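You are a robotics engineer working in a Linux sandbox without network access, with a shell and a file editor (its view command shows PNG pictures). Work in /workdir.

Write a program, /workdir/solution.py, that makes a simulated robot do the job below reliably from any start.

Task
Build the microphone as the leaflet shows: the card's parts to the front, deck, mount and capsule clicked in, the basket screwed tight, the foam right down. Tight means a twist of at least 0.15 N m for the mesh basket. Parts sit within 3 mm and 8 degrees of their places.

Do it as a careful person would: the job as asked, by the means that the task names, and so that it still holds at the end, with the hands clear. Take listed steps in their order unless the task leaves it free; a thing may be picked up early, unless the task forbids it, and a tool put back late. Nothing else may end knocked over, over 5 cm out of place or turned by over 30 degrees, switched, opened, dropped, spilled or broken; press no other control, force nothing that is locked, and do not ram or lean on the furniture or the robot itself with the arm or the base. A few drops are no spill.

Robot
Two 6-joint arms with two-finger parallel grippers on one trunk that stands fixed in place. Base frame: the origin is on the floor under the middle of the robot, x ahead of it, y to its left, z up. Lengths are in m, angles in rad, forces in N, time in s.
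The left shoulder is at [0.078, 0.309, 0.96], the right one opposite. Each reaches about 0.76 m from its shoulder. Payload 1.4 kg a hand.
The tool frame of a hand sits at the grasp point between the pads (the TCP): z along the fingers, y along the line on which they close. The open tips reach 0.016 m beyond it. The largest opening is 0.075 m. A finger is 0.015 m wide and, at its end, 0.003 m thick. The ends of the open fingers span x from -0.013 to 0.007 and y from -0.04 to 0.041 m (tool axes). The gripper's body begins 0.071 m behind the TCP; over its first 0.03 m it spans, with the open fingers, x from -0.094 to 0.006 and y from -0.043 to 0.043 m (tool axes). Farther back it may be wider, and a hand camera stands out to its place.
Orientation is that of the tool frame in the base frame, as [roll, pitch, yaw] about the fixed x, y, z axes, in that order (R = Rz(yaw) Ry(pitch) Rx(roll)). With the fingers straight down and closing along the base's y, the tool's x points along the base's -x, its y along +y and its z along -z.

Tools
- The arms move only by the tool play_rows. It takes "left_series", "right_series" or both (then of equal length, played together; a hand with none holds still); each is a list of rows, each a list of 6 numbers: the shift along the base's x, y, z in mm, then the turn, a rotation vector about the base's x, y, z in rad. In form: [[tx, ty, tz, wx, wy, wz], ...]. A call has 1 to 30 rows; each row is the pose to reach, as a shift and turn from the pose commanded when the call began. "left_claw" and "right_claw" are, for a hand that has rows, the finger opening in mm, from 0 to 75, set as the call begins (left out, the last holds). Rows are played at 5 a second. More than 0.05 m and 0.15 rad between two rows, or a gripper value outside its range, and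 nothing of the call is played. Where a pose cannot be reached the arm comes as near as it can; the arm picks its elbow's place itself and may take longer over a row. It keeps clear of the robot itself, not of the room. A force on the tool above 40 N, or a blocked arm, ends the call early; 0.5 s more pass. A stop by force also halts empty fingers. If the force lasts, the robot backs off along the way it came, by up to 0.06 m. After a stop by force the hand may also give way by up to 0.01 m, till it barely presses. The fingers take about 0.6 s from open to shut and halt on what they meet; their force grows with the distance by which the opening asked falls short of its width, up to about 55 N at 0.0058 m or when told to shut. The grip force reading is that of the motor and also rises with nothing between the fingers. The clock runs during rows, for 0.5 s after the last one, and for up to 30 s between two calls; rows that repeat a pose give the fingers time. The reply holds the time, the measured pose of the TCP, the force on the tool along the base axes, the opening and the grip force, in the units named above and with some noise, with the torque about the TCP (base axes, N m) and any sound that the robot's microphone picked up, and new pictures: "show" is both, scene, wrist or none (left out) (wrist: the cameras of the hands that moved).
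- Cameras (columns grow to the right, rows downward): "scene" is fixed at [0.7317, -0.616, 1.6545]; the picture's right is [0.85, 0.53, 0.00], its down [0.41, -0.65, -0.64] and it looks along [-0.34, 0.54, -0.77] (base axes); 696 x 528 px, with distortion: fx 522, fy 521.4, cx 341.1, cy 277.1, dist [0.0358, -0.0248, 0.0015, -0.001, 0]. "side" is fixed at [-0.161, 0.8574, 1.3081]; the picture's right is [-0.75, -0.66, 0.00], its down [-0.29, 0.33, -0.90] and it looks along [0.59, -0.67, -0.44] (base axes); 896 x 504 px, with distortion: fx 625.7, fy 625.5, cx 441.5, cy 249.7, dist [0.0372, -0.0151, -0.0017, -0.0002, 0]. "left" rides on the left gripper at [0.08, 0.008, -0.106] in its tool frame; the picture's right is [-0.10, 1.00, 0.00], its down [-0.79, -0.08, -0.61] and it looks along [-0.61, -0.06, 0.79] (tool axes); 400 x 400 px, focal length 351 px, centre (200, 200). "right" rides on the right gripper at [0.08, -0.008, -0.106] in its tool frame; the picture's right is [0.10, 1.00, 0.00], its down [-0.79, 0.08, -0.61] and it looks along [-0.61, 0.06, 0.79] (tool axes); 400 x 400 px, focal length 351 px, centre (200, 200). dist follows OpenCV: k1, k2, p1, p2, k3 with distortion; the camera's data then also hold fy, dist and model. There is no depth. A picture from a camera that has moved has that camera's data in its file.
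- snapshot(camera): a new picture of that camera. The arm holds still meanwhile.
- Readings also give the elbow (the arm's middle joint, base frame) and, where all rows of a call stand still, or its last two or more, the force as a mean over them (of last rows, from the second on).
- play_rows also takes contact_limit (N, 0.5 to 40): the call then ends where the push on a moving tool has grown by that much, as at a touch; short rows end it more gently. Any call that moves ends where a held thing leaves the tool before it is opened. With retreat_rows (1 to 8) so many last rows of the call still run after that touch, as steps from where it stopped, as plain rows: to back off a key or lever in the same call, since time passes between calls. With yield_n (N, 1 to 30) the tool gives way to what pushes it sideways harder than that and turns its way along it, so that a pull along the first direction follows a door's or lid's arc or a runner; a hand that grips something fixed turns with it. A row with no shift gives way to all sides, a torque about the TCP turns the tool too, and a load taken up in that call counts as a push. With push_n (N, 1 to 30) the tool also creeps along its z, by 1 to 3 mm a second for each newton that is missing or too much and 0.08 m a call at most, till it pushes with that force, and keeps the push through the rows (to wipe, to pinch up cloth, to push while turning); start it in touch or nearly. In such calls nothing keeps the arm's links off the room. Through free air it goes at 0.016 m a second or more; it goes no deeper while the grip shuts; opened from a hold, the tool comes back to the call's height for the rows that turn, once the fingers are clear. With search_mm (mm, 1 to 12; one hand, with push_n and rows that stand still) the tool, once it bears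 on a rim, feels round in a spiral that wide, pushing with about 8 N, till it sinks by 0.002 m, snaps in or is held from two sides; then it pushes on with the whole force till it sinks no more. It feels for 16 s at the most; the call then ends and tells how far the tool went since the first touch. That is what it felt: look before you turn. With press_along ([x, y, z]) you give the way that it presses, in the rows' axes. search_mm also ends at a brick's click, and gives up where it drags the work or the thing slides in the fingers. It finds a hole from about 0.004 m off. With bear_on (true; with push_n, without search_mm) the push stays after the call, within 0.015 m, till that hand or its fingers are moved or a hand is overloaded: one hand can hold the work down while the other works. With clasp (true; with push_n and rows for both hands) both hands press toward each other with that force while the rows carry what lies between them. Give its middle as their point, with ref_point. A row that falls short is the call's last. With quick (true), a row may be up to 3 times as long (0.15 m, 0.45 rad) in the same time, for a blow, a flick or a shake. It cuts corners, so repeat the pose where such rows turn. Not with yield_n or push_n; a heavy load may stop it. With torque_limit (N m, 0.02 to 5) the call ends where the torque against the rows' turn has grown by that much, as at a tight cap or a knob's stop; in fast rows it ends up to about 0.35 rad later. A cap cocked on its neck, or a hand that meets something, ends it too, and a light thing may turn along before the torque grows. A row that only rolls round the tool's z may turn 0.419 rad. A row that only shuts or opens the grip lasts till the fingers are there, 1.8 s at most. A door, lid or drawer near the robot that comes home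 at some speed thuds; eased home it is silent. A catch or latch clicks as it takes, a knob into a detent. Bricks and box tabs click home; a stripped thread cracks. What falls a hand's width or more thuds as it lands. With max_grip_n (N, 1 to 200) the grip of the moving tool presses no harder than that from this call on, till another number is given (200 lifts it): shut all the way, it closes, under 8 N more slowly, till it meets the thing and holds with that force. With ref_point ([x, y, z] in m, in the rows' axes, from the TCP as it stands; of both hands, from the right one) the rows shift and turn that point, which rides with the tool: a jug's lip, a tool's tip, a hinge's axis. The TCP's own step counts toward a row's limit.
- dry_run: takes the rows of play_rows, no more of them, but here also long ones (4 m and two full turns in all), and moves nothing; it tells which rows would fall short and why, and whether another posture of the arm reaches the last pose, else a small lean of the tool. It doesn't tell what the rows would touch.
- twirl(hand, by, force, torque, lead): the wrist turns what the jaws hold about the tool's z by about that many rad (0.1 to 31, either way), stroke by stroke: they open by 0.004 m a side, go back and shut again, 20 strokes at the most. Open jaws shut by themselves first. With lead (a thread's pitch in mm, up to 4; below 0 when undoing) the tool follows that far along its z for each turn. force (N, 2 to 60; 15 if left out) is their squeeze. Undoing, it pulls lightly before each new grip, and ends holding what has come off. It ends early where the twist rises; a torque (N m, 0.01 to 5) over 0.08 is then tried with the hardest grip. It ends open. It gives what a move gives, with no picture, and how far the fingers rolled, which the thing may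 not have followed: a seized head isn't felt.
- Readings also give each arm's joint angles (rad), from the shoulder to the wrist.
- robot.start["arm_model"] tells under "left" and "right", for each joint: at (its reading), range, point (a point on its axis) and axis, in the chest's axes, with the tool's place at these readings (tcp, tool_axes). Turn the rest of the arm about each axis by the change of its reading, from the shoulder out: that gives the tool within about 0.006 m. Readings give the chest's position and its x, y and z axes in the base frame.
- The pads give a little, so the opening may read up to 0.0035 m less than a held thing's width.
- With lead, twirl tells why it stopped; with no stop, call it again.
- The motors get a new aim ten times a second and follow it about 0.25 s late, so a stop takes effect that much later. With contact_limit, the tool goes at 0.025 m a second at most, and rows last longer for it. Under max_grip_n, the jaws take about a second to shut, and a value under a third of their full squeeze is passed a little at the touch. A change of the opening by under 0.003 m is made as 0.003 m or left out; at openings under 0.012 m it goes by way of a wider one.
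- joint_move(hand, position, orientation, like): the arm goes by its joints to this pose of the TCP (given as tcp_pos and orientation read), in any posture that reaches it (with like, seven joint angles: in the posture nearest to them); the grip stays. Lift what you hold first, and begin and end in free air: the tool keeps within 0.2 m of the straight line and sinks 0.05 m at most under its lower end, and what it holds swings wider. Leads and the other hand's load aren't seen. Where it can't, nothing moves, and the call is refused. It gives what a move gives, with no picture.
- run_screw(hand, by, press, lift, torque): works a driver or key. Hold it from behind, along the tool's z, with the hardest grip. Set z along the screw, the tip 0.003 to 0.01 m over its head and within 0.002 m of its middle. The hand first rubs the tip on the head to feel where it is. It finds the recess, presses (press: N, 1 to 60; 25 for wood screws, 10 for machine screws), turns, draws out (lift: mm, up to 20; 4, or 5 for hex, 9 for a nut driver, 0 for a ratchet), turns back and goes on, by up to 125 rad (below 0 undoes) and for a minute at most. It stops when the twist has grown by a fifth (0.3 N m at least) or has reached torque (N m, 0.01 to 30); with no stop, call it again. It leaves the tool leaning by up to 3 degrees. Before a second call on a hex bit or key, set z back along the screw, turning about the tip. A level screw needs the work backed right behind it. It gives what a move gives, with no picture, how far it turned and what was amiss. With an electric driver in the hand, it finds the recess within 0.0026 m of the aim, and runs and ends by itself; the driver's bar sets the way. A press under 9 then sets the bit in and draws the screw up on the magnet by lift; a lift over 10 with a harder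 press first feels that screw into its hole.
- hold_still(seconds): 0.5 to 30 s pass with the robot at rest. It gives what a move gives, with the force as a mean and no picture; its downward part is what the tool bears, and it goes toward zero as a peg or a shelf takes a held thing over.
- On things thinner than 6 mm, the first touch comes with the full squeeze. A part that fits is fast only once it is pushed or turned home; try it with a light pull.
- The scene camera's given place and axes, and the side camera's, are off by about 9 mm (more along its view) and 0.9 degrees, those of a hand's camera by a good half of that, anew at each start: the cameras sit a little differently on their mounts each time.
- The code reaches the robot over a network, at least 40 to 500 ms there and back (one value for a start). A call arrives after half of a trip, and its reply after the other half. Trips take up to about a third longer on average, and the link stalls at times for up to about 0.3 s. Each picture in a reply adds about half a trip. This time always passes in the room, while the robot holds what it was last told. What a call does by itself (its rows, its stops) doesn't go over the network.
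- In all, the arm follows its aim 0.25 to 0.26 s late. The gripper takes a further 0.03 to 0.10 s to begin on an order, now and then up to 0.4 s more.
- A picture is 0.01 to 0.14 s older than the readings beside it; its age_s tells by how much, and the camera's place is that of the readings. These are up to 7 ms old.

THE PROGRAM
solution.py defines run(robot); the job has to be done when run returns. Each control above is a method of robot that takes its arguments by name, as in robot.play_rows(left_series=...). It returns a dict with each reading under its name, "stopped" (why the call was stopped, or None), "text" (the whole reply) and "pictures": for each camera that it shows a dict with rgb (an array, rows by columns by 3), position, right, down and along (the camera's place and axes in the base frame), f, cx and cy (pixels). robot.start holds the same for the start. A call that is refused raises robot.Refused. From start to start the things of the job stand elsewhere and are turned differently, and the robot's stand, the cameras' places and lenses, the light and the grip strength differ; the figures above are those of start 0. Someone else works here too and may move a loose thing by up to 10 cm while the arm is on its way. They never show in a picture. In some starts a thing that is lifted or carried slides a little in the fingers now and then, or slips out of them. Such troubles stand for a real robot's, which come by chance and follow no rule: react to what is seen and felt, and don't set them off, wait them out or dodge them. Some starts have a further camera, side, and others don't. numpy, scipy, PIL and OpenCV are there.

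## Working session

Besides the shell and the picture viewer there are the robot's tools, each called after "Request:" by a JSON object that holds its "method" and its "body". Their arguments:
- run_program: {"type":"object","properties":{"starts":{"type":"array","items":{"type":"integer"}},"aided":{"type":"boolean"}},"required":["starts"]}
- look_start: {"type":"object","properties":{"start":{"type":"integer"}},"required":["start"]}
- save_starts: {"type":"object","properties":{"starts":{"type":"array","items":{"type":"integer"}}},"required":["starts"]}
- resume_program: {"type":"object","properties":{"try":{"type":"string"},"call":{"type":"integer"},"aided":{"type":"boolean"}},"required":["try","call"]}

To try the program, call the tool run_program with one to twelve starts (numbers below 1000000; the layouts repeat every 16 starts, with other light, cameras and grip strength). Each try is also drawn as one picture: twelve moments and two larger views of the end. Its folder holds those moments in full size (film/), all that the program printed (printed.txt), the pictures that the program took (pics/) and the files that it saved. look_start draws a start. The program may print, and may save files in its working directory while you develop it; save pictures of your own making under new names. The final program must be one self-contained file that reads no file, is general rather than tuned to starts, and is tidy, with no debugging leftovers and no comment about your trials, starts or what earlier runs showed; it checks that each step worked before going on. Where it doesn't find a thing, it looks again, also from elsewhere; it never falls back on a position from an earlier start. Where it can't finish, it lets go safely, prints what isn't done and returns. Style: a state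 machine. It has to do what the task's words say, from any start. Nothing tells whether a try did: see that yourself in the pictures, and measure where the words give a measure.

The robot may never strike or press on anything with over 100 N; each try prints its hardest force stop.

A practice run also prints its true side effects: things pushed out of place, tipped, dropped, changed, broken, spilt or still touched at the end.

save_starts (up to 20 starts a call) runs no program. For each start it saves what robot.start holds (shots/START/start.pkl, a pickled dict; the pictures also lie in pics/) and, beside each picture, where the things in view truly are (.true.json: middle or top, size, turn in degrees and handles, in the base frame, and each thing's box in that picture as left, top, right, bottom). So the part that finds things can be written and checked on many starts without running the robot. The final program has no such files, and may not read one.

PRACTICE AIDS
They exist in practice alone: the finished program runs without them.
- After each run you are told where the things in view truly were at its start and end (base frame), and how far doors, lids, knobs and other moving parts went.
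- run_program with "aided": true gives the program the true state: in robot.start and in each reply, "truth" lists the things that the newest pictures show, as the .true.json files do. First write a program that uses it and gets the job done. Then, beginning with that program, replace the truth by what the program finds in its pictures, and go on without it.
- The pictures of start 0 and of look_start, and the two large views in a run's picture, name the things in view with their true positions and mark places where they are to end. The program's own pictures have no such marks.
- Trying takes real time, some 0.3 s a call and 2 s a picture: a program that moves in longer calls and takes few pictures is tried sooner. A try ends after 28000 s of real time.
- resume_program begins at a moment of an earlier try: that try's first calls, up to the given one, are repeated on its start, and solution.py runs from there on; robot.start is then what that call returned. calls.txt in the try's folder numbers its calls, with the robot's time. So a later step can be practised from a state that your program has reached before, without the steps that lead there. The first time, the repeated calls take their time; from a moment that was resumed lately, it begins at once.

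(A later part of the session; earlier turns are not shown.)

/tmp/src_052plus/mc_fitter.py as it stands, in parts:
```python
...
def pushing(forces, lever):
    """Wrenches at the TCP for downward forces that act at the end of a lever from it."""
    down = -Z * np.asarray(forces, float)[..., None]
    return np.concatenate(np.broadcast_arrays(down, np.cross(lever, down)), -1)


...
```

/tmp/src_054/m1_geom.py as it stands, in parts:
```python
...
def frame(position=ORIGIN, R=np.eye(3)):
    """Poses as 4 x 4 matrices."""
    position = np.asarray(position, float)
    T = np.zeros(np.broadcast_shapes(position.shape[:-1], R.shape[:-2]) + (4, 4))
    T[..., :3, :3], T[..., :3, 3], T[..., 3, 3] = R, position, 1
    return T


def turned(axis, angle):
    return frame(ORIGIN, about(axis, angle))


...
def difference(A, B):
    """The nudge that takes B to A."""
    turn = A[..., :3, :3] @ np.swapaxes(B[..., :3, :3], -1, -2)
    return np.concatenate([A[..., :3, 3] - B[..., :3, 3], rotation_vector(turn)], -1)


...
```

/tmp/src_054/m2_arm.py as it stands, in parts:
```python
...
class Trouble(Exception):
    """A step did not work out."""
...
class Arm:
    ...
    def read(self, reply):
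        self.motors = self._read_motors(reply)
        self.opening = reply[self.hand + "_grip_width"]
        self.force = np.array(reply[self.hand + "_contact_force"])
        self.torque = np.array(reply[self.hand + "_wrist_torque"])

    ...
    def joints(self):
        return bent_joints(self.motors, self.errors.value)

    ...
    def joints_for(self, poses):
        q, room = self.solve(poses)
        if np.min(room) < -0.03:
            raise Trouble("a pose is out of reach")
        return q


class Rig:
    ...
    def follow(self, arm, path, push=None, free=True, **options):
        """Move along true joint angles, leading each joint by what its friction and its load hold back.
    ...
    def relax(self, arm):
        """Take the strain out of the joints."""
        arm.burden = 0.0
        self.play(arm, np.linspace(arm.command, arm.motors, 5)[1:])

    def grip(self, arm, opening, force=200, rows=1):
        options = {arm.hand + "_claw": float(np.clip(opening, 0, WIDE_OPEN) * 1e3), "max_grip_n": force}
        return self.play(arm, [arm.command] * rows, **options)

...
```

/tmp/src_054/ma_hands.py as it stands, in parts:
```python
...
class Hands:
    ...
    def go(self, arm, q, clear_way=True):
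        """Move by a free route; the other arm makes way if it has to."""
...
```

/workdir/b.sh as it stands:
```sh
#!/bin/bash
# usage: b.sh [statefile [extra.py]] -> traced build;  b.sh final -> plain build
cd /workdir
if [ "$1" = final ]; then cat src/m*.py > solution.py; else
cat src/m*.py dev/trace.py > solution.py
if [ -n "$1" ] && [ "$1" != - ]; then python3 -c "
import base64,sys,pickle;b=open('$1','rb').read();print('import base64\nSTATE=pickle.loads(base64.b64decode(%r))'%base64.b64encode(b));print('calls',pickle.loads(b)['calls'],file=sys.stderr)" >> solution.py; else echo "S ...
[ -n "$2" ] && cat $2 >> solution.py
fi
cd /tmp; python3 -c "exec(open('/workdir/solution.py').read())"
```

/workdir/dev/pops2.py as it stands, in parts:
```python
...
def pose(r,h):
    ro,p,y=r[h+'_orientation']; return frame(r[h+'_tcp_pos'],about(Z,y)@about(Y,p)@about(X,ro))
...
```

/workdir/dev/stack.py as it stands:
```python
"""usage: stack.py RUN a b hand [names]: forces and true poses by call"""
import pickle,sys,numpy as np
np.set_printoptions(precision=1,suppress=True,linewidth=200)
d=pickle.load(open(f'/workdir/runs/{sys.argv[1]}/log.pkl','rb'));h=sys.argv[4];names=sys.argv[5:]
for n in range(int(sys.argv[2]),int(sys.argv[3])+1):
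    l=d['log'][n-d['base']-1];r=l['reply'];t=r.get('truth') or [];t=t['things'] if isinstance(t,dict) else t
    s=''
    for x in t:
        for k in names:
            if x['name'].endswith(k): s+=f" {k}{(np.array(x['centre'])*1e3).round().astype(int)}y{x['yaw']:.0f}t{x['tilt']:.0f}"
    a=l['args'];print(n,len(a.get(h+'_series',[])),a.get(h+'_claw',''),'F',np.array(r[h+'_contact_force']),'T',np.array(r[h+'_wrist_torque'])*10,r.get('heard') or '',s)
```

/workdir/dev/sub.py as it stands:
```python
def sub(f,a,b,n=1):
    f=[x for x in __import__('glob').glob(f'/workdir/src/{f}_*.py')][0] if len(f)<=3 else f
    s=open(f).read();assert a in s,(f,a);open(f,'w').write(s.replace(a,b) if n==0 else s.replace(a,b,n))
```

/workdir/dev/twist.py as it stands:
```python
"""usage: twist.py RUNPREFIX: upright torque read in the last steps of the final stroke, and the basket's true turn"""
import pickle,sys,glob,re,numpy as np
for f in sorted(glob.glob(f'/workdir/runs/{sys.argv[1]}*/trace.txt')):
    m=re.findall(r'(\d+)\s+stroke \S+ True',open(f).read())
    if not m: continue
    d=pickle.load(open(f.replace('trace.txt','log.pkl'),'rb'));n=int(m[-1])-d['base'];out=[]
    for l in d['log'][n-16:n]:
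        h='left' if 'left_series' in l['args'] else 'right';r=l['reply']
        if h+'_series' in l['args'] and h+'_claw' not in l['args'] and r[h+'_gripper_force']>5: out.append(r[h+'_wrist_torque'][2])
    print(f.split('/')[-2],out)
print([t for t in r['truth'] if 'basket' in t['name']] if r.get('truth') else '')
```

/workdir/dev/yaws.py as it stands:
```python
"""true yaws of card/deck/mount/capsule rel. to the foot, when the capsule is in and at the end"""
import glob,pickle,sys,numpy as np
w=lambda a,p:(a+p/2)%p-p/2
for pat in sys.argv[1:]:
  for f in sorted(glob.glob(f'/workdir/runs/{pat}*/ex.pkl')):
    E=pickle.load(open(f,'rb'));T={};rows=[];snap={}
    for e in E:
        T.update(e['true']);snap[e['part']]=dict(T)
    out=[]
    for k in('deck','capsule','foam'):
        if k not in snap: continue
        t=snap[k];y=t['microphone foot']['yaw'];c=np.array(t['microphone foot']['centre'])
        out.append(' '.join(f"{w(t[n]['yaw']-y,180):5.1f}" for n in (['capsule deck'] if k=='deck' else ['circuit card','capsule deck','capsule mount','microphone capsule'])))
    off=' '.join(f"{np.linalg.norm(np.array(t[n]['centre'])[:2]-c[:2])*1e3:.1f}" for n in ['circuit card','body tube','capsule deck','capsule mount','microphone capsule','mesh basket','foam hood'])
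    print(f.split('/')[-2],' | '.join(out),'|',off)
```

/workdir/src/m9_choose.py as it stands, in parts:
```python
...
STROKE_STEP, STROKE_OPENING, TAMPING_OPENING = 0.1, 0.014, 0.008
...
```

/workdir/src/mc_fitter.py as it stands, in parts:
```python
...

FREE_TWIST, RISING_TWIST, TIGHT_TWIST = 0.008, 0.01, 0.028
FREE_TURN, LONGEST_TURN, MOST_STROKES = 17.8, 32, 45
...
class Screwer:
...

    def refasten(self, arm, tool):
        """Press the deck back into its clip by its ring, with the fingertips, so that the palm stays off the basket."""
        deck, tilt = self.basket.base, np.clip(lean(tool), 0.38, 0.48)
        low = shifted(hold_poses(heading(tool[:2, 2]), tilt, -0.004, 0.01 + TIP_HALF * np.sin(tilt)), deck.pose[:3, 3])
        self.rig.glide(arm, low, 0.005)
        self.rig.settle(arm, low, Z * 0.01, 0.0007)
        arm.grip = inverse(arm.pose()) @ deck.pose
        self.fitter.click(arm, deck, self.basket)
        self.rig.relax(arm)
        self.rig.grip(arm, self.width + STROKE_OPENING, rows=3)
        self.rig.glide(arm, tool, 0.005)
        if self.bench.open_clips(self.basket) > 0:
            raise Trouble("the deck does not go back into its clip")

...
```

```bash
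cd /workdir; python3 dev/stack.py 061_start83 950 974 right foot basket | cut -c1-150; python3 dev/twist.py 05
```

```text
950 0  F [ 0.1 -0.3 -0.8] T [0.  0.2 0. ]   foot[363  -8 833]y-93t0 basket[362  -8 942]y-33t0
951 14  F [0.  0.3 0.9] T [ 0.3 -0.1  0.1]   foot[363  -8 833]y-93t0 basket[362  -8 942]y-33t0
952 1 0.0 F [-2.4 -0.9  0.7] T [ 0.3 -0.4 -0.1]   foot[363  -8 833]y-93t0 basket[363  -8 942]y-33t0
953 6  F [-1.2 -2.2  6.3] T [-0.7  0.9  0.3]   foot[363  -8 833]y-93t0 basket[362  -8 942]y-35t0
954 6  F [-0.3 -1.2  6.1] T [-0.5  1.1  0.1]   foot[362  -8 833]y-93t0 basket[362  -8 942]y-37t0
955 6  F [-4.8 -3.8  3.8] T [0.3 0.7 0.7]   foot[362  -8 833]y-93t0 basket[362  -8 942]y-39t0
956 6  F [-3.1 -1.7  5.7] T [-0.3  1.8  1.2]   foot[362  -8 833]y-93t0 basket[362  -8 942]y-41t0
957 6  F [-0.1  0.1  7.7] T [-0.8  0.8  1.3]   foot[362  -8 833]y-93t0 basket[362  -8 942]y-43t0
958 6  F [ 0.2 -0.6  7.4] T [0.2 0.3 1.8]   foot[362  -8 833]y-93t0 basket[362  -8 942]y-45t0
959 6  F [-1.7 -2.2  5.1] T [-0.1  0.4  1.3]   foot[362  -8 833]y-93t0 basket[362  -8 942]y-46t0
960 6  F [-2.3 -1.5  5.9] T [-0.5  1.1  1.8]   foot[362  -8 833]y-93t0 basket[362  -8 942]y-48t0
961 6  F [-2.3 -1.   5.1] T [-0.2  0.3  1.5]   foot[362  -8 833]y-93t0 basket[362  -8 942]y-50t0
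962 6  F [-3.  -2.7  4.6] T [ 0.4 -0.5  1.2]   foot[362  -8 833]y-94t0 basket[362  -8 942]y-51t0
963 6  F [-3.1 -1.1  4.4] T [0.  0.4 0.7]   foot[362  -8 833]y-94t0 basket[362  -8 942]y-51t0
964 6  F [-2.2 -2.9  4.5] T [0.4 0.6 1. ]   foot[362  -8 833]y-94t0 basket[362  -8 942]y-51t0
965 6  F [-4.  -2.8  3.2] T [0.5 0.7 2. ]   foot[362  -8 833]y-94t0 basket[362  -8 942]y-51t0
966 6  F [-1.9 -2.5  3.8] T [0.5 0.3 1.8]   foot[362  -8 833]y-94t0 basket[362  -8 942]y-52t0
967 6  F [-1.6 -1.4  4.6] T [0.4 0.5 2.4]   foot[362  -8 833]y-94t0 basket[362  -8 942]y-53t0
968 6  F [ 0.2 -1.3  6.1] T [-0.2  0.4  2.8]   foot[362  -8 833]y-94t0 basket[362  -8 942]y-55t0
969 6  F [-0.5 -1.1  4.9] T [0.  0.7 1.9]   foot[362  -8 833]y-94t0 basket[362  -8 942]y-58t0
970 6  F [-3.3 -2.8  4.2] T [0.3 0.7 2.7]   foot[362  -8 833]y-94t0 basket[362  -8 942]y-59t0
971 4  F [-0.8 -1.2  0.1] T [ 0.2 -0.4  0.6]   foot[362  -8 833]y-94t0 basket[362  -8 942]y-59t0
972 3 59.0 F [-1.3 -0.8 -0.1] T [-0.2 -0.2  0. ]   foot[362  -8 833]y-94t0 basket[362  -8 942]y-59t0
973 0  F [-0.7  0.9 -0.2] T [-0.5  0.1  0.2]   foot[362  -8 833]y-94t0 basket[362  -8 942]y-59t0
974 9  F [-2.  -1.6 -1. ] T [ 0.2 -0.5  0.1]   foot[362  -8 833]y-94t0 basket[362  -8 942]y-59t0
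050_start69 [0.13, 0.15, 0.18, -0.07, -0.07, 0.06, 0.23, 0.24, 0.24, 0.17, 0.26, 0.24, 0.24, 0.39, 0.1]
050_start70 [0.06, 0.1, 0.15, 0.21, 0.21, 0.24, 0.16, 0.26, 0.45, 0.11]
050_start71 [0.02, 0.05, 0.11, 0.06, 0.18, 0.22, 0.19, 0.2, 0.26, 0.24, 0.24, 0.26, 0.31, 0.38, 0.06]
050_start72 [0.02, -0.01, 0.19, 0.27, 0.27, 0.09]
050_start75 [0.26, 0.27, 0.34, 0.11, -0.01, 0.04, 0.31, 0.33, 0.09]
050_start78 [-0.01, 0.02, 0.23, 0.22, 0.37, 0.1]
051_start72 [0.05, 0.21, 0.25, 0.26, 0.26, 0.35, 0.48, 0.16]
051_start78 [0.04, 0.08, 0.1, 0.13, 0.18, 0.15, 0.2, 0.19, 0.21, 0.21, 0.23, 0.24, 0.22, 0.37, 0.07]
051_start80 [0.18, 0.13, 0.14, 0.21, 0.03, -0.02, 0.04, 0.19, 0.21, 0.39, 0.11]
051_start81 [0.11, 0.17, 0.17, 0.22, 0.2, 0.19, 0.2, 0.2, 0.19, 0.26, 0.28, 0.3, 0.34, 0.39, 0.08]
051_start82 [0.08, -0.02, 0.02, 0.04, 0.1, 0.19, 0.3, 0.14]
051_start83 [-0.02, -0.01, 0.21, 0.21, 0.22, 0.25, 0.23, 0.23, 0.25, 0.34, 0.06]
052_start87 [0.04, 0.1, 0.1, 0.08, 0.21, 0.17, 0.16, 0.18, 0.22, 0.25, 0.24, 0.23, 0.23, 0.4, 0.08]
052_start89 [0.11, 0.02, 0.11, 0.13, 0.2, 0.15, 0.14, 0.21, 0.15, 0.2, 0.18, 0.25, 0.31, 0.44, 0.13]
052_start92 [0.19, 0.15, 0.17, 0.24, 0.23, 0.21, 0.21, 0.19, 0.04, 0.13, 0.07, 0.21, 0.25, 0.47, 0.1]
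052_start93 [0.22, 0.22, 0.24, 0.28, 0.27, -0.01, -0.07, 0.02, 0.3, 0.41, 0.15]
052_start95 [0.04, 0.07, 0.09, 0.07, 0.12, 0.17, 0.17, 0.21, 0.25, 0.19, 0.25, 0.27, 0.22, 0.37, 0.11]
052_start97 [0.27, 0.4, 0.13, 0.02, 0.03, 0.33, 0.47, 0.13]
053_start108 [0.24, 0.05, -0.1, -0.06, 0.21, 0.21, 0.41, 0.13]
053_start98 [0.32, 0.31, 0.14, -0.05, 0.0, 0.35, 0.52, 0.12]
[{'name': 'mesh basket', 'centre': [0.413, -0.016, 0.942], 'size': [0.046, 0.046, 0.07], 'yaw': -83.0, 'tilt': 0, 'foot_top_z': [0.907, 0.977]}]
```

```bash
cd /workdir; python3 - <<'E'
exec(open('dev/sub.py').read())
s=open('src/mc_fitter.py').read()
a=s.index('FREE_TWIST, RISING_TWIST'); b=s.index('    def refasten')
new='''FREE_TWIST, RISING_TWIST, TIGHT_TWIST, STOP_TWIST = 0.008, 0.01, 0.02, 0.035
FREE_TURN, TIGHT_TURN, LONGEST_TURN, MOST_STROKES = 17.8, 0.5, 32, 45


class Manner(NamedTuple):
    """How the basket is turned: by steps of so many rad, up to so many in one grip, with what squeeze and push."""
    step: float
    steps: int
    squeeze: float
    push: float


BRISK, CAREFUL = Manner(2 * STROKE_STEP, 12, 14, 8), Manner(0.04, 22, 25, 10)


class Screwer:
    """Turns the basket stroke by stroke. The soft joints fall short of a turn by about 0.1 rad for each N m of twist."""

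    def __init__(self, fitter, basket):
        self.fitter, self.hands, self.bench, self.rig = fitter, fitter.hands, fitter.bench, fitter.rig
        self.basket, self.width = basket, basket.holds.widths[0]
        self.turned, self.turned_hard, self.shortfalls = 0.0, 0.0, [FREE_TWIST] * 3

    def excess(self):
        """How much more the last step fell short than one on the free thread."""
        return self.shortfalls[-1] - min(np.median(self.shortfalls), 2 * FREE_TWIST)

    def manner(self):
        return CAREFUL if self.turned > FREE_TURN or self.excess() > RISING_TWIST else BRISK

    def twist(self, arm, start, first, last, push):
        """Turn the hand slowly clockwise round the basket's axis, between two angles from a pose."""
        def turn(angles):
            return frame(axis) @ turned(Z, -angles) @ frame(-axis) @ start

        axis = self.basket.pose[:3, 3]
        rows = 3 + int(np.abs(arm.joints_for(turn(last)) - arm.joints())[:5].max() / 0.025)
        tools = turn(np.linspace(first, last, rows + 1)[1:])
        self.rig.follow(arm, arm.joints_for(tools), pushing(push, axis - tools[:, :3, 3]))

    def stroke(self, arm, length):
        """Grip the basket, turn it by up to so much and let go. Returns whether it has become tight.

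        On the free thread the light grip goes on from wherever the basket has drawn it. The firm grip near the seat
        keeps to the pose in which it closed, lest it lever the deck out of its clip.
        A deck that jumps out turns along; it is turned back, and mostly catches again as the fingers open.
        """
        manner, clips, tight = self.manner(), self.rig.clips(), False
        self.rig.grip(arm, 0, manner.squeeze)
        if abs(arm.opening - self.width) > 0.005:
            raise Trouble("the fingers missed the basket")
        start, aim, behind = arm.pose(), 0.0, 0.0
        for _ in range(min(int(length / manner.step + 0.01), manner.steps)):
            before = arm.pose()
            self.twist(arm, start, aim, aim + manner.step, manner.push)
            went = difference(before, arm.pose())[5]
            if self.rig.clips() < clips:
                self.twist(arm, arm.pose(), 0, manner.step / 2 - went - FREE_TWIST, manner.push)
                break
            self.turned, behind = self.turned + went, behind + manner.step - went
            self.shortfalls.append(behind)
            if manner is CAREFUL:
                self.turned_hard += went * (self.excess() >= TIGHT_TWIST)
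                tight = self.excess() >= STOP_TWIST or self.turned_hard >= TIGHT_TURN
            start, aim = (start, aim + manner.step) if manner is CAREFUL else (arm.pose(), behind)
            if tight or manner is not self.manner():
                break
        self.rig.relax(arm)
        self.rig.grip(arm, self.width + STROKE_OPENING, rows=3)
        return tight

'''
open('src/mc_fitter.py','w').write(s[:a]+new+s[b:])
E
./b.sh; cp -r src /tmp/src_062
```

```text
(no output)
```

Request:
{"method": "run_program", "body": {"starts": [104,107,109,110,111,112], "aided": true}}

```text
start 104: the program ran to its end; ended at 1813 s after 781 calls; force stops 0; side effects: none; picture: runs/062_start104/film.png
truly, at the start (base frame, m): microphone foot middle [0.408, -0.144, 0.833], turned -72.0 degrees; circuit card middle [0.402, 0.017, 0.774], turned -76.0 degrees; body tube middle [0.573, -0.081, 0.807], turned -89.0 degrees; foam hood middle [0.536, -0.515, 0.792], turned 112.0 degrees; capsule deck middle [0.5, 0.065, 0.78], turned -90.0 degrees; capsule mount middle [0.415, 0.065, 0.783], turned -90.0 degrees; microphone capsule middle [0.398, -0.31, 0.774], turned -120.0 degrees; mesh basket middle [0.505, -0.29, 0.804], turned -90.0 degrees; microphone leaflet middle [0.486, 0.381, 0.893], turned -89.0 degrees; microphone kit board middle [0.46, -0.155, 0.779], turned -90.0 degrees; cassette deck dub button middle [0.645, -0.225, 0.826], slid to -0.0 (shut 0.0, open 0.002); cassette deck input knob middle [0.66, -0.295, 0.831], turned to 162.0 degrees (shut 0.0, open 270.0); cassette deck stop button middle [0.645, -0.185, 0.826], slid to -0.0 (shut 0.0, open 0.002); cassette deck forward button middle [0.645, -0.145, 0.826], slid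 to -0.0 (shut 0.0, open 0.002); disc writer write button middle [0.63, -0.437, 0.802], slid to -0.0 (shut 0.0, open 0.002); cassette deck play button middle [0.645, -0.105, 0.826], slid to -0.0 (shut 0.0, open 0.002)
truly, at the end (base frame, m): microphone foot middle [0.408, -0.143, 0.833], turned 88.0 degrees; circuit card middle [0.414, -0.143, 0.856], turned 88.0 degrees; body tube middle [0.408, -0.143, 0.857], turned -48.0 degrees; foam hood middle [0.408, -0.143, 0.955], turned 164.0 degrees; capsule deck middle [0.408, -0.142, 0.902], turned -93.0 degrees; capsule mount middle [0.408, -0.142, 0.916], turned -94.0 degrees; microphone capsule middle [0.408, -0.142, 0.944], turned 87.0 degrees; mesh basket middle [0.408, -0.142, 0.942], turned -76.0 degrees; microphone leaflet middle [0.486, 0.381, 0.893], turned -89.0 degrees; microphone kit board middle [0.46, -0.155, 0.779], turned -90.0 degrees; disc writer write button middle [0.63, -0.437, 0.802], slid to -0.0 (shut 0.0, open 0.002); red test lead first plug middle [0.62, 0.366, 0.766], turned 180.0 degrees
truly, parts that move: cassette deck dub button slides from 0 (shut) to 2 (open) mm: -0 at the start, -0 to -0 on the way, -0 at the end; cassette deck input knob turns from 0 (shut) to 270 (open) degrees: 162 at the start, 162 to 162 on the way, 162 at the end; cassette deck stop button slides from 0 (shut) to 2 (open) mm: -0 at the start, -0 to -0 on the way, -0 at the end; cassette deck forward button slides from 0 (shut) to 2 (open) mm: -0 at the start, -0 to -0 on the way, -0 at the end; disc writer write button slides from 0 (shut) to 2 (open) mm: -0 at the start, -0 to -0 on the way, -0 at the end; cassette deck play button slides from 0 (shut) to 2 (open) mm: -0 at the start, -0 to -0 on the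 way, -0 at the end; adapter drawer slides from 0 (shut) to 336 (open) mm: 0 at the start, 0 to 0 on the way, 0 at the end; cable tester test button slides from 0 (shut) to 2 (open) mm: -0 at the start, -0 to -0 on the way, -0 at the end
take: the fingers do not get round the tube
take: the capsule is not where it was expected
The microphone is built.

start 107: the program ran to its end; ended at 1539 s after 662 calls; force stops 0; side effects: none; picture: runs/062_start107/film.png
truly, at the start (base frame, m): microphone foot middle [0.502, 0.03, 0.833], turned 75.0 degrees; circuit card middle [0.399, 0.077, 0.774], turned 40.0 degrees; body tube middle [0.556, 0.185, 0.809], turned -117.0 degrees; foam hood middle [0.485, -0.305, 0.792], turned -172.0 degrees; capsule deck middle [0.482, 0.263, 0.78], turned 173.0 degrees; capsule mount middle [0.415, 0.265, 0.783], turned -90.0 degrees; microphone capsule middle [0.415, -0.085, 0.794], turned -90.0 degrees; mesh basket middle [0.505, -0.09, 0.804], turned -90.0 degrees; microphone kit board middle [0.46, 0.045, 0.779], turned -90.0 degrees; cassette deck power switch middle [0.659, 0.21, 0.835], turned to 0.0 degrees (shut 0.0, open 50.0); cassette deck rewind button middle [0.645, 0.135, 0.826], slid to -0.0 (shut 0.0, open 0.002); cassette deck play button middle [0.645, 0.095, 0.826], slid to -0.0 (shut 0.0, open 0.002); cassette deck forward button middle [0.645, 0.055, 0.826], slid to -0.0 (shut 0.0, open 0.002); disc writer verify button middle [0.63, -0.353, 0.802], slid to -0.0 (shut 0.0, open 0.002); cable tester test button middle [0.642, 0.395, 0.807], slid to -0.0 (shut 0.0, open 0.002); drum sampler erase button middle [0.635, -0.525, 0.807], slid to -0.0 (shut 0.0, open 0.002)
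truly, at the end (base frame, m): microphone foot middle [0.45, -0.013, 0.833], turned 88.0 degrees; circuit card middle [0.456, -0.013, 0.856], turned 88.0 degrees; body tube middle [0.449, -0.013, 0.857], turned 176.0 degrees; foam hood middle [0.451, -0.013, 0.955], turned -171.0 degrees; capsule deck middle [0.45, -0.013, 0.902], turned 89.0 degrees; capsule mount middle [0.45, -0.013, 0.916], turned -90.0 degrees; microphone capsule middle [0.45, -0.013, 0.944], turned -91.0 degrees; mesh basket middle [0.45, -0.013, 0.942], turned -80.0 degrees; microphone leaflet middle [0.446, 0.608, 0.893], turned -90.0 degrees; disc writer verify button middle [0.63, -0.353, 0.802], slid to -0.0 (shut 0.0, open 0.002); cable tester test button middle [0.642, 0.395, 0.807], slid to -0.0 (shut 0.0, open 0.002)
truly, parts that move: cassette deck power switch turns from 0 (shut) to 50 (open) degrees: 0 at the start, 0 to 0 on the way, 0 at the end; cassette deck rewind button slides from 0 (shut) to 2 (open) mm: -0 at the start, -0 to -0 on the way, -0 at the end; cassette deck play button slides from 0 (shut) to 2 (open) mm: -0 at the start, -0 to -0 on the way, -0 at the end; cassette deck forward button slides from 0 (shut) to 2 (open) mm: -0 at the start, -0 to -0 on the way, -0 at the end; disc writer verify button slides from 0 (shut) to 2 (open) mm: -0 at the start, -0 to -0 on the way, -0 at the end; cable tester test button slides from 0 (shut) to 2 (open) mm: -0 at the start, -0 to -0 on the way, -0 at the end; drum sampler erase button slides from 0 (shut) to 2 (open) mm: -0 at the start, -0 to -0 on the way, -0 at the end; cassette deck stop button slides from 0 (shut) to 2 (open) mm: -0 at the start, -0 to -0 on the way, -0 at the end
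The microphone is built.

start 109: the program ran to its end; ended at 1697 s after 635 calls; force stops 0; side effects: none; picture: runs/062_start109/film.png
truly, at the start (base frame, m): microphone foot middle [0.443, 0.024, 0.833], turned -2.0 degrees; circuit card middle [0.393, 0.122, 0.774], turned -153.0 degrees; body tube middle [0.405, 0.391, 0.785], turned -176.0 degrees; foam hood middle [0.31, -0.168, 0.799], turned 141.0 degrees; capsule deck middle [0.477, 0.26, 0.78], turned -83.0 degrees; capsule mount middle [0.372, 0.265, 0.783], turned -90.0 degrees; microphone capsule middle [0.375, -0.085, 0.794], turned -90.0 degrees; mesh basket middle [0.488, -0.068, 0.792], turned 79.0 degrees; microphone kit board middle [0.419, 0.046, 0.779], turned -90.0 degrees; cassette deck power switch middle [0.609, 0.21, 0.835], turned to 0.0 degrees (shut 0.0, open 50.0); cassette deck rewind button middle [0.595, 0.135, 0.826], slid to -0.0 (shut 0.0, open 0.002); cassette deck play button middle [0.595, 0.095, 0.826], slid to -0.0 (shut 0.0, open 0.002); cable tester test button middle [0.592, 0.395, 0.807], slid to -0.0 (shut 0.0, open 0.002); cassette deck forward button middle [0.595, 0.055, 0.826], slid to -0.0 (shut 0.0, open 0.002); cassette deck dub button middle [0.595, -0.025, 0.826], slid to -0.0 (shut 0.0, open 0.002); cassette deck stop button middle [0.595, 0.015, 0.826], slid to -0.0 (shut 0.0, open 0.002)
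truly, at the end (base frame, m): microphone foot middle [0.385, 0.0, 0.833], turned 87.0 degrees; circuit card middle [0.39, 0.0, 0.856], turned 87.0 degrees; body tube middle [0.384, 0.0, 0.857], turned -27.0 degrees; foam hood middle [0.385, -0.001, 0.955], turned -165.0 degrees; capsule deck middle [0.385, 0.0, 0.902], turned -92.0 degrees; capsule mount middle [0.385, 0.0, 0.916], turned -91.0 degrees; microphone capsule middle [0.385, 0.0, 0.944], turned -92.0 degrees; mesh basket middle [0.385, 0.0, 0.942], turned -164.0 degrees; microphone leaflet middle [0.41, 0.62, 0.893], turned -92.0 degrees; disc writer verify button middle [0.58, -0.353, 0.802], slid to -0.0 (shut 0.0, open 0.002); cable tester test button middle [0.592, 0.395, 0.807], slid to -0.0 (shut 0.0, open 0.002); disc writer write button middle [0.58, -0.237, 0.802], slid to -0.0 (shut 0.0, open 0.002); drum sampler erase button middle [0.585, -0.525, 0.807], slid to -0.0 (shut 0.0, open 0.002); cassette deck power switch middle [0.609, 0.21, 0.835], turned to 0.0 degrees (shut 0.0, open 50.0); microphone kit board middle [0.419, 0.046, 0.779], turned -90.0 degrees
truly, parts that move: cassette deck power switch turns from 0 (shut) to 50 (open) degrees: 0 at the start, 0 to 0 on the way, 0 at the end; cassette deck rewind button slides from 0 (shut) to 2 (open) mm: -0 at the start, -0 to -0 on the way, -0 at the end; cassette deck play button slides from 0 (shut) to 2 (open) mm: -0 at the start, -0 to -0 on the way, -0 at the end; cable tester test button slides from 0 (shut) to 2 (open) mm: -0 at the start, -0 to -0 on the way, -0 at the end; cassette deck forward button slides from 0 (shut) to 2 (open) mm: -0 at the start, -0 to -0 on the way, -0 at the end; cassette deck dub button slides from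 0 (shut) to 2 (open) mm: -0 at the start, -0 to -0 on the way, -0 at the end; cassette deck stop button slides from 0 (shut) to 2 (open) mm: -0 at the start, -0 to -0 on the way, -0 at the end; disc writer verify button slides from 0 (shut) to 2 (open) mm: -0 at the start, -0 to -0 on the way, -0 at the end
The microphone is built.

start 110: the program ran to its end; ended at 1548 s after 674 calls; force stops 0; side effects: none; picture: runs/062_start110/film.png
truly, at the start (base frame, m): microphone foot middle [0.376, -0.085, 0.833], turned 110.0 degrees; circuit card middle [0.351, 0.038, 0.787], turned 129.0 degrees; body tube middle [0.454, 0.033, 0.809], turned -91.0 degrees; foam hood middle [0.339, -0.35, 0.801], turned 80.0 degrees; capsule deck middle [0.451, 0.118, 0.78], turned -91.0 degrees; capsule mount middle [0.366, 0.12, 0.783], turned -91.0 degrees; microphone capsule middle [0.359, -0.23, 0.794], turned -91.0 degrees; mesh basket middle [0.45, -0.212, 0.792], turned 111.0 degrees; microphone leaflet middle [0.416, 0.537, 0.893], turned -95.0 degrees; microphone kit board middle [0.407, -0.101, 0.779], turned -91.0 degrees; cassette deck dub button middle [0.595, -0.125, 0.826], slid to -0.0 (shut 0.0, open 0.002); cassette deck stop button middle [0.595, -0.085, 0.826], slid to -0.0 (shut 0.0, open 0.002); cassette deck input knob middle [0.61, -0.195, 0.831], turned to 162.0 degrees (shut 0.0, open 270.0); red test lead first plug middle [0.57, 0.466, 0.766], turned 180.0 degrees; cassette deck forward button middle [0.595, -0.045, 0.826], slid to -0.0 (shut 0.0, open 0.002); cassette deck play button middle [0.595, -0.005, 0.826], slid to -0.0 (shut 0.0, open 0.002)
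truly, at the end (base frame, m): microphone foot middle [0.371, -0.072, 0.833], turned 86.0 degrees; circuit card middle [0.377, -0.072, 0.856], turned -94.0 degrees; body tube middle [0.372, -0.072, 0.857], turned -134.0 degrees; foam hood middle [0.373, -0.071, 0.955], turned 50.0 degrees; capsule deck middle [0.372, -0.072, 0.902], turned -94.0 degrees; capsule mount middle [0.372, -0.072, 0.916], turned -95.0 degrees; microphone capsule middle [0.372, -0.072, 0.944], turned -94.0 degrees; mesh basket middle [0.372, -0.072, 0.942], turned -172.0 degrees; microphone leaflet middle [0.416, 0.537, 0.893], turned -95.0 degrees; disc writer write button middle [0.58, -0.337, 0.802], slid to -0.0 (shut 0.0, open 0.002); disc writer verify button middle [0.58, -0.453, 0.802], slid to -0.0 (shut 0.0, open 0.002); microphone kit board middle [0.407, -0.101, 0.779], turned -91.0 degrees; cable tester test button middle [0.592, 0.295, 0.807], slid to -0.0 (shut 0.0, open 0.002); red test lead first plug middle [0.57, 0.466, 0.766], turned 180.0 degrees; cassette deck input knob middle [0.61, -0.195, 0.831], turned to 162.0 degrees (shut 0.0, open 270.0)
truly, parts that move: cassette deck dub button slides from 0 (shut) to 2 (open) mm: -0 at the start, -0 to -0 on the way, -0 at the end; cassette deck stop button slides from 0 (shut) to 2 (open) mm: -0 at the start, -0 to -0 on the way, -0 at the end; cassette deck input knob turns from 0 (shut) to 270 (open) degrees: 162 at the start, 162 to 162 on the way, 162 at the end; cassette deck forward button slides from 0 (shut) to 2 (open) mm: -0 at the start, -0 to -0 on the way, -0 at the end; cassette deck play button slides from 0 (shut) to 2 (open) mm: -0 at the start, -0 to -0 on the way, -0 at the end; cable tester test button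 slides from 0 (shut) to 2 (open) mm: -0 at the start, -0 to -0 on the way, -0 at the end; disc writer write button slides from 0 (shut) to 2 (open) mm: -0 at the start, -0 to -0 on the way, -0 at the end; adapter drawer slides from 0 (shut) to 336 (open) mm: 0 at the start, 0 to 0 on the way, 0 at the end
insert: the card has slid in the fingers
The microphone is built.

start 111: the program ran to its end; ended at 1838 s after 729 calls; force stops 0; side effects: none; picture: runs/062_start111/film.png
truly, at the start (base frame, m): microphone foot middle [0.51, 0.096, 0.833], turned -158.0 degrees; circuit card middle [0.411, 0.161, 0.802], turned -91.0 degrees; body tube middle [0.497, 0.361, 0.8], turned -69.0 degrees; foam hood middle [0.501, -0.222, 0.801], turned -153.0 degrees; capsule deck middle [0.503, 0.25, 0.78], turned -91.0 degrees; capsule mount middle [0.412, 0.259, 0.774], turned 131.0 degrees; microphone capsule middle [0.426, -0.073, 0.774], turned 76.0 degrees; mesh basket middle [0.511, -0.078, 0.792], turned 8.0 degrees; microphone kit board middle [0.46, 0.03, 0.779], turned -91.0 degrees; disc writer verify button middle [0.63, -0.353, 0.802], slid to -0.0 (shut 0.0, open 0.002); cassette deck power switch middle [0.659, 0.21, 0.835], turned to 0.0 degrees (shut 0.0, open 50.0); cassette deck rewind button middle [0.645, 0.135, 0.826], slid to -0.0 (shut 0.0, open 0.002); drum sampler erase button middle [0.635, -0.525, 0.807], slid to -0.0 (shut 0.0, open 0.002); disc writer write button middle [0.63, -0.237, 0.802], slid to -0.0 (shut 0.0, open 0.002); cable tester test button middle [0.642, 0.395, 0.807], slid to -0.0 (shut 0.0, open 0.002); cassette deck play button middle [0.645, 0.095, 0.826], slid to -0.0 (shut 0.0, open 0.002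)
truly, at the end (base frame, m): microphone foot middle [0.422, 0.031, 0.833], turned -93.0 degrees; circuit card middle [0.417, 0.031, 0.856], turned -93.0 degrees; body tube middle [0.422, 0.031, 0.857], turned 151.0 degrees; foam hood middle [0.423, 0.03, 0.955], turned -129.0 degrees; capsule deck middle [0.422, 0.031, 0.902], turned -94.0 degrees; capsule mount middle [0.422, 0.031, 0.916], turned 85.0 degrees; microphone capsule middle [0.422, 0.031, 0.944], turned 85.0 degrees; mesh basket middle [0.422, 0.031, 0.942], turned -109.0 degrees; microphone leaflet middle [0.47, 0.622, 0.893], turned -87.0 degrees; disc writer verify button middle [0.63, -0.353, 0.802], slid to -0.0 (shut 0.0, open 0.002)
truly, parts that move: disc writer verify button slides from 0 (shut) to 2 (open) mm: -0 at the start, -0 to -0 on the way, -0 at the end; cassette deck power switch turns from 0 (shut) to 50 (open) degrees: 0 at the start, 0 to 0 on the way, 0 at the end; cassette deck rewind button slides from 0 (shut) to 2 (open) mm: -0 at the start, -0 to -0 on the way, -0 at the end; drum sampler erase button slides from 0 (shut) to 2 (open) mm: -0 at the start, -0 to -0 on the way, -0 at the end; disc writer write button slides from 0 (shut) to 2 (open) mm: -0 at the start, -0 to -0 on the way, -0 at the end; cable tester test button slides from 0 (shut) to 2 (open) mm: -0 at the start, -0 to -0 on the way, -0 at the end; cassette deck play button slides from 0 (shut) to 2 (open) mm: -0 at the start, -0 to -0 on the way, -0 at the end; cassette deck forward button slides from 0 (shut) to 2 (open) mm: -0 at the start, -0 to -0 on the way, -0 at the end
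insert: a move ended early (stopped in row 9 (left hand): the held thing left the tool; the commanded pose is now the measured one)
The microphone is built.

start 112: the program ran to its end; ended at 1651 s after 695 calls; force stops 0; side effects: none; picture: runs/062_start112/film.png
truly, at the start (base frame, m): microphone foot middle [0.458, -0.132, 0.833], turned 5.0 degrees; circuit card middle [0.49, -0.023, 0.774], turned -39.0 degrees; body tube middle [0.601, 0.015, 0.809], turned -53.0 degrees; foam hood middle [0.554, -0.372, 0.801], turned -170.0 degrees; capsule deck middle [0.546, 0.101, 0.78], turned -88.0 degrees; capsule mount middle [0.461, 0.097, 0.783], turned -88.0 degrees; microphone capsule middle [0.475, -0.252, 0.794], turned -88.0 degrees; mesh basket middle [0.577, -0.267, 0.792], turned 13.0 degrees; microphone leaflet middle [0.516, 0.506, 0.893], turned -86.0 degrees
truly, at the end (base frame, m): microphone foot middle [0.48, -0.151, 0.833], turned 90.0 degrees; circuit card middle [0.485, -0.15, 0.856], turned 90.0 degrees; body tube middle [0.479, -0.151, 0.857], turned -15.0 degrees; foam hood middle [0.479, -0.151, 0.955], turned -135.0 degrees; capsule deck middle [0.479, -0.151, 0.902], turned -90.0 degrees; capsule mount middle [0.479, -0.151, 0.916], turned -91.0 degrees; microphone capsule middle [0.479, -0.151, 0.944], turned -90.0 degrees; mesh basket middle [0.479, -0.151, 0.942], turned 77.0 degrees; microphone leaflet middle [0.516, 0.506, 0.893], turned -86.0 degrees; microphone kit board middle [0.514, -0.121, 0.779], turned -88.0 degrees
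truly, parts that move: cassette deck rewind button slides from 0 (shut) to 2 (open) mm: -0 at the start, -0 to -0 on the way, -0 at the end; cassette deck power switch turns from 0 (shut) to 50 (open) degrees: 0 at the start, 0 to 0 on the way, 0 at the end; cassette deck play button slides from 0 (shut) to 2 (open) mm: -0 at the start, -0 to -0 on the way, -0 at the end; cassette deck forward button slides from 0 (shut) to 2 (open) mm: -0 at the start, -0 to -0 on the way, -0 at the end; cassette deck stop button slides from 0 (shut) to 2 (open) mm: -0 at the start, -0 to -0 on the way, -0 at the end; cable tester test button slides from 0 (shut) to 2 (open) mm: -0 at the start, -0 to -0 on the way, -0 at the end; cassette deck dub button slides from 0 (shut) to 2 (open) mm: -0 at the start, -0 to -0 on the way, -0 at the end; cassette deck input knob turns from 0 (shut) to 270 (open) degrees: 162 at the start, 162 to 162 on the way, 162 at the end
The microphone is built.
```

```bash
cd /workdir; python3 dev/yaws.py 062; python3 dev/yaws.py 05 | cut -c1-150 | tail -40; python3 dev/twist.py 062 | head -6; grep -E "HEARD pop|True" runs/062*/trace.txt | grep -v through | cut -c1-190
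```

```text
062_start104   1.0 |  -1.0   1.0  -1.0   1.0 |   0.0  -1.0  -2.0  -1.0 | 6.0 0.0 1.0 1.0 1.0 1.0 0.0
062_start107   1.0 |   0.0   1.0   2.0   1.0 |   0.0   1.0   2.0   1.0 | 6.0 1.0 0.0 0.0 0.0 0.0 1.0
062_start109   1.0 |   0.0   1.0   2.0   0.0 |   0.0   1.0   2.0   1.0 | 5.0 1.0 0.0 0.0 0.0 0.0 1.0
062_start110  -1.0 |  -1.0  -1.0  -1.0  -1.0 |   0.0   0.0  -1.0   0.0 | 6.0 1.0 1.0 1.0 1.0 1.0 2.2
062_start111   0.0 |   0.0   0.0  -1.0  -2.0 |   0.0  -1.0  -2.0  -2.0 | 5.0 0.0 0.0 0.0 0.0 0.0 1.4
062_start112   0.0 |   0.0   0.0  -1.0   0.0 |   0.0   0.0  -1.0   0.0 | 5.1 1.0 1.0 1.0 1.0 1.0 1.0
050_start69  -1.0 |   1.0  -1.0  -1.0  -2.0 |   0.0  -1.0  -1.0  -2.0 | 6.0 0.0 0.0 0.0 0.0 0.0 1.0
050_start70  -1.0 |   0.0  -1.0   1.0   1.0 |   0.0  -2.0   0.0   0.0 | 6.0 0.0 1.0 1.0 1.0 1.0 0.0
050_start71  -1.0 |   0.0  -1.0   0.0   0.0 |   0.0  -1.0   0.0   0.0 | 5.1 1.0 0.0 0.0 0.0 0.0 1.0
050_start72  -1.0 |   0.0  -1.0   1.0   0.0 |   0.0  -3.0  -1.0  -2.0 | 6.0 0.0 0.0 0.0 0.0 0.0 0.0
050_start75   0.0 |   0.0   0.0  -1.0  -1.0 |   0.0  -2.0  -3.0  -3.0 | 6.1 0.0 1.0 1.0 1.0 1.0 1.0
050_start78   1.0 |   0.0   1.0   1.0  -1.0 |   0.0  -2.0  -2.0  -4.0 | 6.0 0.0 0.0 0.0 0.0 0.0 1.0
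051_start72   1.0 |   0.0   1.0   1.0   1.0 |   0.0   0.0   0.0   0.0 | 6.0 0.0 0.0 0.0 0.0 0.0 1.0
051_start78   0.0 |   0.0   0.0   2.0   1.0 |   0.0   0.0   1.0   1.0 | 5.1 0.0 0.0 0.0 0.0 0.0 0.0
051_start80   1.0 |   0.0   1.0  -1.0   1.0 |   0.0   0.0  -2.0  -1.0 | 6.0 1.0 0.0 0.0 0.0 0.0 0.0
051_start81   0.0 |   0.0   0.0   0.0   1.0 |   0.0   0.0   0.0   1.0 | 5.1 1.0 0.0 0.0 0.0 0.0 1.0
051_start82  -2.0 |   0.0  -2.0  -1.0  -2.0 |   0.0  -2.0  -1.0  -2.0 | 5.1 1.0 0.0 0.0 0.0 0.0 0.0
051_start83  -1.0 |   0.0  -1.0  -2.0  -2.0 |   0.0  -3.0  -4.0  -4.0 | 6.0 0.0 1.0 1.0 1.0 1.0 2.0
052_start87  -1.0 |   0.0  -1.0   2.0   1.0 |   0.0  -1.0   2.0   1.0 | 5.1 1.0 0.0 0.0 0.0 0.0 0.0
052_start89   1.0 |   0.0   1.0   1.0   0.0 |   0.0   1.0   1.0   0.0 | 6.0 1.0 0.0 0.0 0.0 0.0 1.0
052_start92   0.0 |   0.0   0.0   1.0  -1.0 |   0.0   0.0   1.0  -1.0 | 6.1 0.0 0.0 0.0 0.0 0.0 1.4
052_start93  -4.0 |   0.0  -3.0   1.0   0.0 |   0.0  -5.0  -2.0  -2.0 | 6.0 1.0 1.4 1.4 1.4 1.4 1.4
052_start95  -2.0 |   0.0  -2.0  -1.0  -1.0 |   0.0  -2.0  -1.0  -1.0 | 6.1 1.0 0.0 0.0 0.0 0.0 0.0
052_start97  -1.0 |   0.0  -1.0  -1.0   1.0 |   0.0  -3.0  -2.0  -1.0 | 6.1 0.0 0.0 0.0 0.0 0.0 0.0
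053_start103  | 6.1 0.0 0.0 0.0 0.0 0.0 0.0
053_start108   1.0 |   0.0   2.0   0.0   2.0 |   0.0   1.0  -1.0   1.0 | 6.1 0.0 1.0 1.0 1.0 1.0 0.0
053_start98   0.0 |   0.0  -1.0   0.0  -4.0 |   0.0   0.0   1.0  -3.0 | 6.1 0.0 1.0 1.0 1.0 1.0 2.2
053_start99  | 6.1 0.0 1.0 1.0 1.0 1.0 2.2
055_start83  | 6.1 0.0 1.0 1.0 1.0 1.0 2.2
056_start83  | 6.1 0.0 1.0 1.0 1.0 1.0 2.2
057_start83  | 6.1 0.0 1.0 1.0 1.0 1.0 2.2
058_start83  | 6.1 0.0 1.0 1.0 1.0 1.0 2.2
059_start83  | 6.1 0.0 1.0 1.0 1.0 1.0 2.2
062_start104 [0.11, 0.18, 0.14, 0.19, 0.18, 0.07, 0.16, 0.21, 0.23, 0.24, 0.28, 0.19, 0.33, 0.45, 0.09]
062_start107 [0.21, 0.2, 0.26, 0.26, 0.33, 0.34, 0.28, 0.28, 0.1, 0.11, 0.1, 0.17, 0.33, 0.49, 0.08]
062_start109 [0.22, 0.2, 0.16, 0.23, 0.3, 0.27, 0.22, 0.12, 0.16, 0.12, 0.19, 0.33, 0.38, 0.12]
062_start110 [0.22, 0.16, 0.27, 0.33, 0.31, 0.3, 0.13, 0.08, 0.05, 0.21, 0.39, 0.44, 0.14]
062_start111 [0.25, 0.26, 0.29, 0.28, 0.21, 0.17, 0.19, 0.05, 0.29, 0.49, 0.1]
062_start112 [0.26, 0.23, 0.04, 0.19, 0.22, 0.21, 0.29, 0.43, 0.11]
runs/062_start104/trace.txt:535 HEARD pop
runs/062_start104/trace.txt:713     stroke 19.3 True 6 8 8 9 14 14 21 18 13 15 19 26 27 24 23 33 49 deck-1
runs/062_start107/trace.txt:613     stroke 19.4 True 11 18 18 21 22 23 24 31 33 32 35 17 11 7 22 40 55 deck1
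runs/062_start109/trace.txt:579     stroke 19.3 True 18 18 16 17 23 29 20 9 15 9 20 29 46 deck1
runs/062_start110/trace.txt:513 HEARD pop
runs/062_start110/trace.txt:534 HEARD pop
runs/062_start110/trace.txt:575 HEARD pop
runs/062_start110/trace.txt:626     stroke 19.2 True 20 20 30 33 29 32 18 16 10 24 39 53 deck0
runs/062_start111/trace.txt:662     stroke 18.9 True 30 43 deck-1
runs/062_start112/trace.txt:609 HEARD pop
runs/062_start112/trace.txt:618 HEARD pop
runs/062_start112/trace.txt:662     stroke 19.0 True 15 19 22 24 43 deck0
```

```bash
cd /workdir; grep -n "card" runs/062_start110/trace.txt | head -3 | cut -c1-200; awk '/CHOOSE card/{f=1} /CHOOSE tube/{f=0} f' runs/062_start110/trace.txt | cut -c1-210; grep -n "^CARD" -A6 src/m4_shapes.py; grep -n '"card"' -B3 -A6 src/m6_parts.py
```

```text
7:33   find card agr0.74 odds2.01 n8799 at[345.   37.8 787.1] up[-6.2 -5.  -6.1] err[-6.  -0.2  0.1]
25:66 CHOOSE card t187
27:66 TAKE card t187
66 CHOOSE card t187
66   move right cost14.1 w32 lean100 through=False goal=(array([ 426.7, -291.4,  787.2]), array([ 0. , -9.7, -2.4]))
66 TAKE card t187
69   ex  card 100/82/70 d[ 0.2 -0.2 -0.1 -0.   0.  -0.5] 
77   taken w31.3/32.0 dev[ 0.  -0.5  0.1]
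79 SET_DOWN card t214
81   ex  card 99/73/88 d[ 0.  -0.1 -0.4  0.5 -0.2  0.5] 
87   ex  card 62/87/95 d[ 2.7 -4.3 -0.1 -0.  -0.  -6. ] 
88   ex T card 59/87/96 d[ 0.1 -0.2 -0.  -0.  -0.  -0.1] 
88 CHOOSE card t236
88   move right cost8.4 w32 lean70 through=False goal=None
88 TAKE card t236
92   ex  card 56/89/129 d[-2.9  5.   0.  -0.  -0.   6. ] 
93   ex T card 58/90/129 d[ 0. -0.  0. -0. -0.  0.] 
101   taken w31.3/32.0 dev[ 0.  -0.  -0.1]
102 INSERT card t267
107   ex  card 46/64/235 93/80/459 d[-2.6  0.5  8.9 -0.8 -5.5  0.3] off[ 1.7 -7.3 89.8][-5.4 -1.   1.3] TRUE xy[4. 1.] z143 yaw-180 tilt151
107 TROUBLE the card has slid in the fingers
107 RECOVER card t288
110   ex  card 79/66/100 d[-1.  -0.1  2.9  0.2 -3.8  0. ] off[  0.7 -12.8  88.1][-9.4 -0.5  1.2] TRUE xy[4. 1.] z143 yaw-180 tilt151
110 LOCATE card t292
110 CHOOSE card t292
110   move right cost10.8 w31 lean61 through=False goal=None
110 TAKE card t292
110 INSERT card t292
113   ex  card 58/62/203 90/81/544 d[-0.5  0.   1.3  0.6 -4.8  0.4] off[ 0.3  3.  79.1][-3.7  0.3 -0.6] TRUE xy[-6.  1.] z132 yaw179 tilt161
120   ex  card 65/62/202 92/80/537 d[-0.7 -0.1  2.1 -0.2 -3.1 -0.3] off[-0.9 -2.8 78.2][-4.   0.4  0.3] TRUE xy[ 0. -1.] z132 yaw-180 tilt165
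127   ex  card 65/59/188 93/80/549 d[ 0.2  0.  -0.2 -0.6 -1.3 -0.5] off[ 1.1 -0.5 78.1][-1.9 -0.2  1.5] TRUE xy[0. 1.] z132 yaw-180 tilt168
136   ex  card 74/60/162 94/81/539 d[-0.2 -0.1  0.9 -0.7 -4.7 -1. ] off[-0.3 -1.9 78.4][-5.4 -0.   1. ] TRUE xy[ 1. -1.] z133 yaw178 tilt169
139   ex  card 70/61/179 95/82/571 d[-0.6  0.1  0.5  0.4 -4.8  0.9] off[ 0.9 -0.5 77.8][-5.3 -0.6 -1.2] TRUE xy[2. 0.] z132 yaw177 tilt174
140     sink 68 h71.3
143     lower 57 h59.6
146 CHECK card t354
150   ex T card 100/84/44 94/92/531 d[ -1.4   0.9 -58.1  -0.2   0.8   0. ] off[-0.6  0.8  1.6][ 0.3  0.2 -0.1] TRUE xy[6. 0.] z54 yaw179 tilt180
150 NEXT_PART card t364
135:CARD = Shape(cuboid("green", 16, 1.2, (0, 66)), cuboid("steel", 9, (-12.2, -1.2), (12, 26)),
136-             *(drum(material, 3.6, 30.8, 43.2, frame((x, -0.0044, 0)), 16)
137-               for material, x in (("yellow", -0.006), ("blue", 0.006))))
138-TUBE = Shape(drum("blue", 22.9, 0, 79.7), drum("any", 20.8, -0.05, 1), drum("any", 20.8, 78.7, 79.75))
139-DECK = Shape(drum("black", 19.4, 0, 6), drum("steel", 22.8, 6, 15.2), drum("brass", 19.6, 15.2, 21.6),
140-             drum("black", 11.4, 20.6, 21.63), cuboid("hole", 8.4, 5.9, (20.6, 21.66)))
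141-MOUNT = Shape(Solid("orange", np.array([(a * (8 - cut), b * (5.5 - cut), z) for a in (-1, 1) for b in (-1, 1)
165-    foot = Part("foot", FOOT,
166-                [post(56, 0, 16.3), post(23, 16.3, 54), *(brick(x, 4.4, (54, 128)) for x in ((13.5, 18.4), (-18.4, -13.5)))],
167-                from_above(36.8, ACROSS_WIDTH, 98, 24), [standing], [standing], squeeze=55, weight=13.3)
168:    card = Part("card", CARD, [brick(16, 1.2, (0, 66)), brick(9.6, (-12.4, 0), (12, 43.4))],
169-                from_above(2.4, ACROSS_FACES, 52, 12) + from_above(32, ACROSS_WIDTH, 42, 20, 0.5)
170-                + [hold for height in (8, 15, 22, 30, 37, 44)
171-                   for hold in from_aside(32, ACROSS_WIDTH, height, min(7, 14.8 - height / 4.1), abs(height - 37) / 40)]
172-                + [hold for side in (-1, 1) for hold in from_aside(19.2, [side * np.pi / 2], 37, -1.6, 6, [side])],
173-                [standing], [tipped(CARD, 104), tipped(CARD, -90)],
174-                foot, 54, [74], 57, 20, nests=frame(RACK_PLACE, about(Z, ACROSS_WIDTH)),
```

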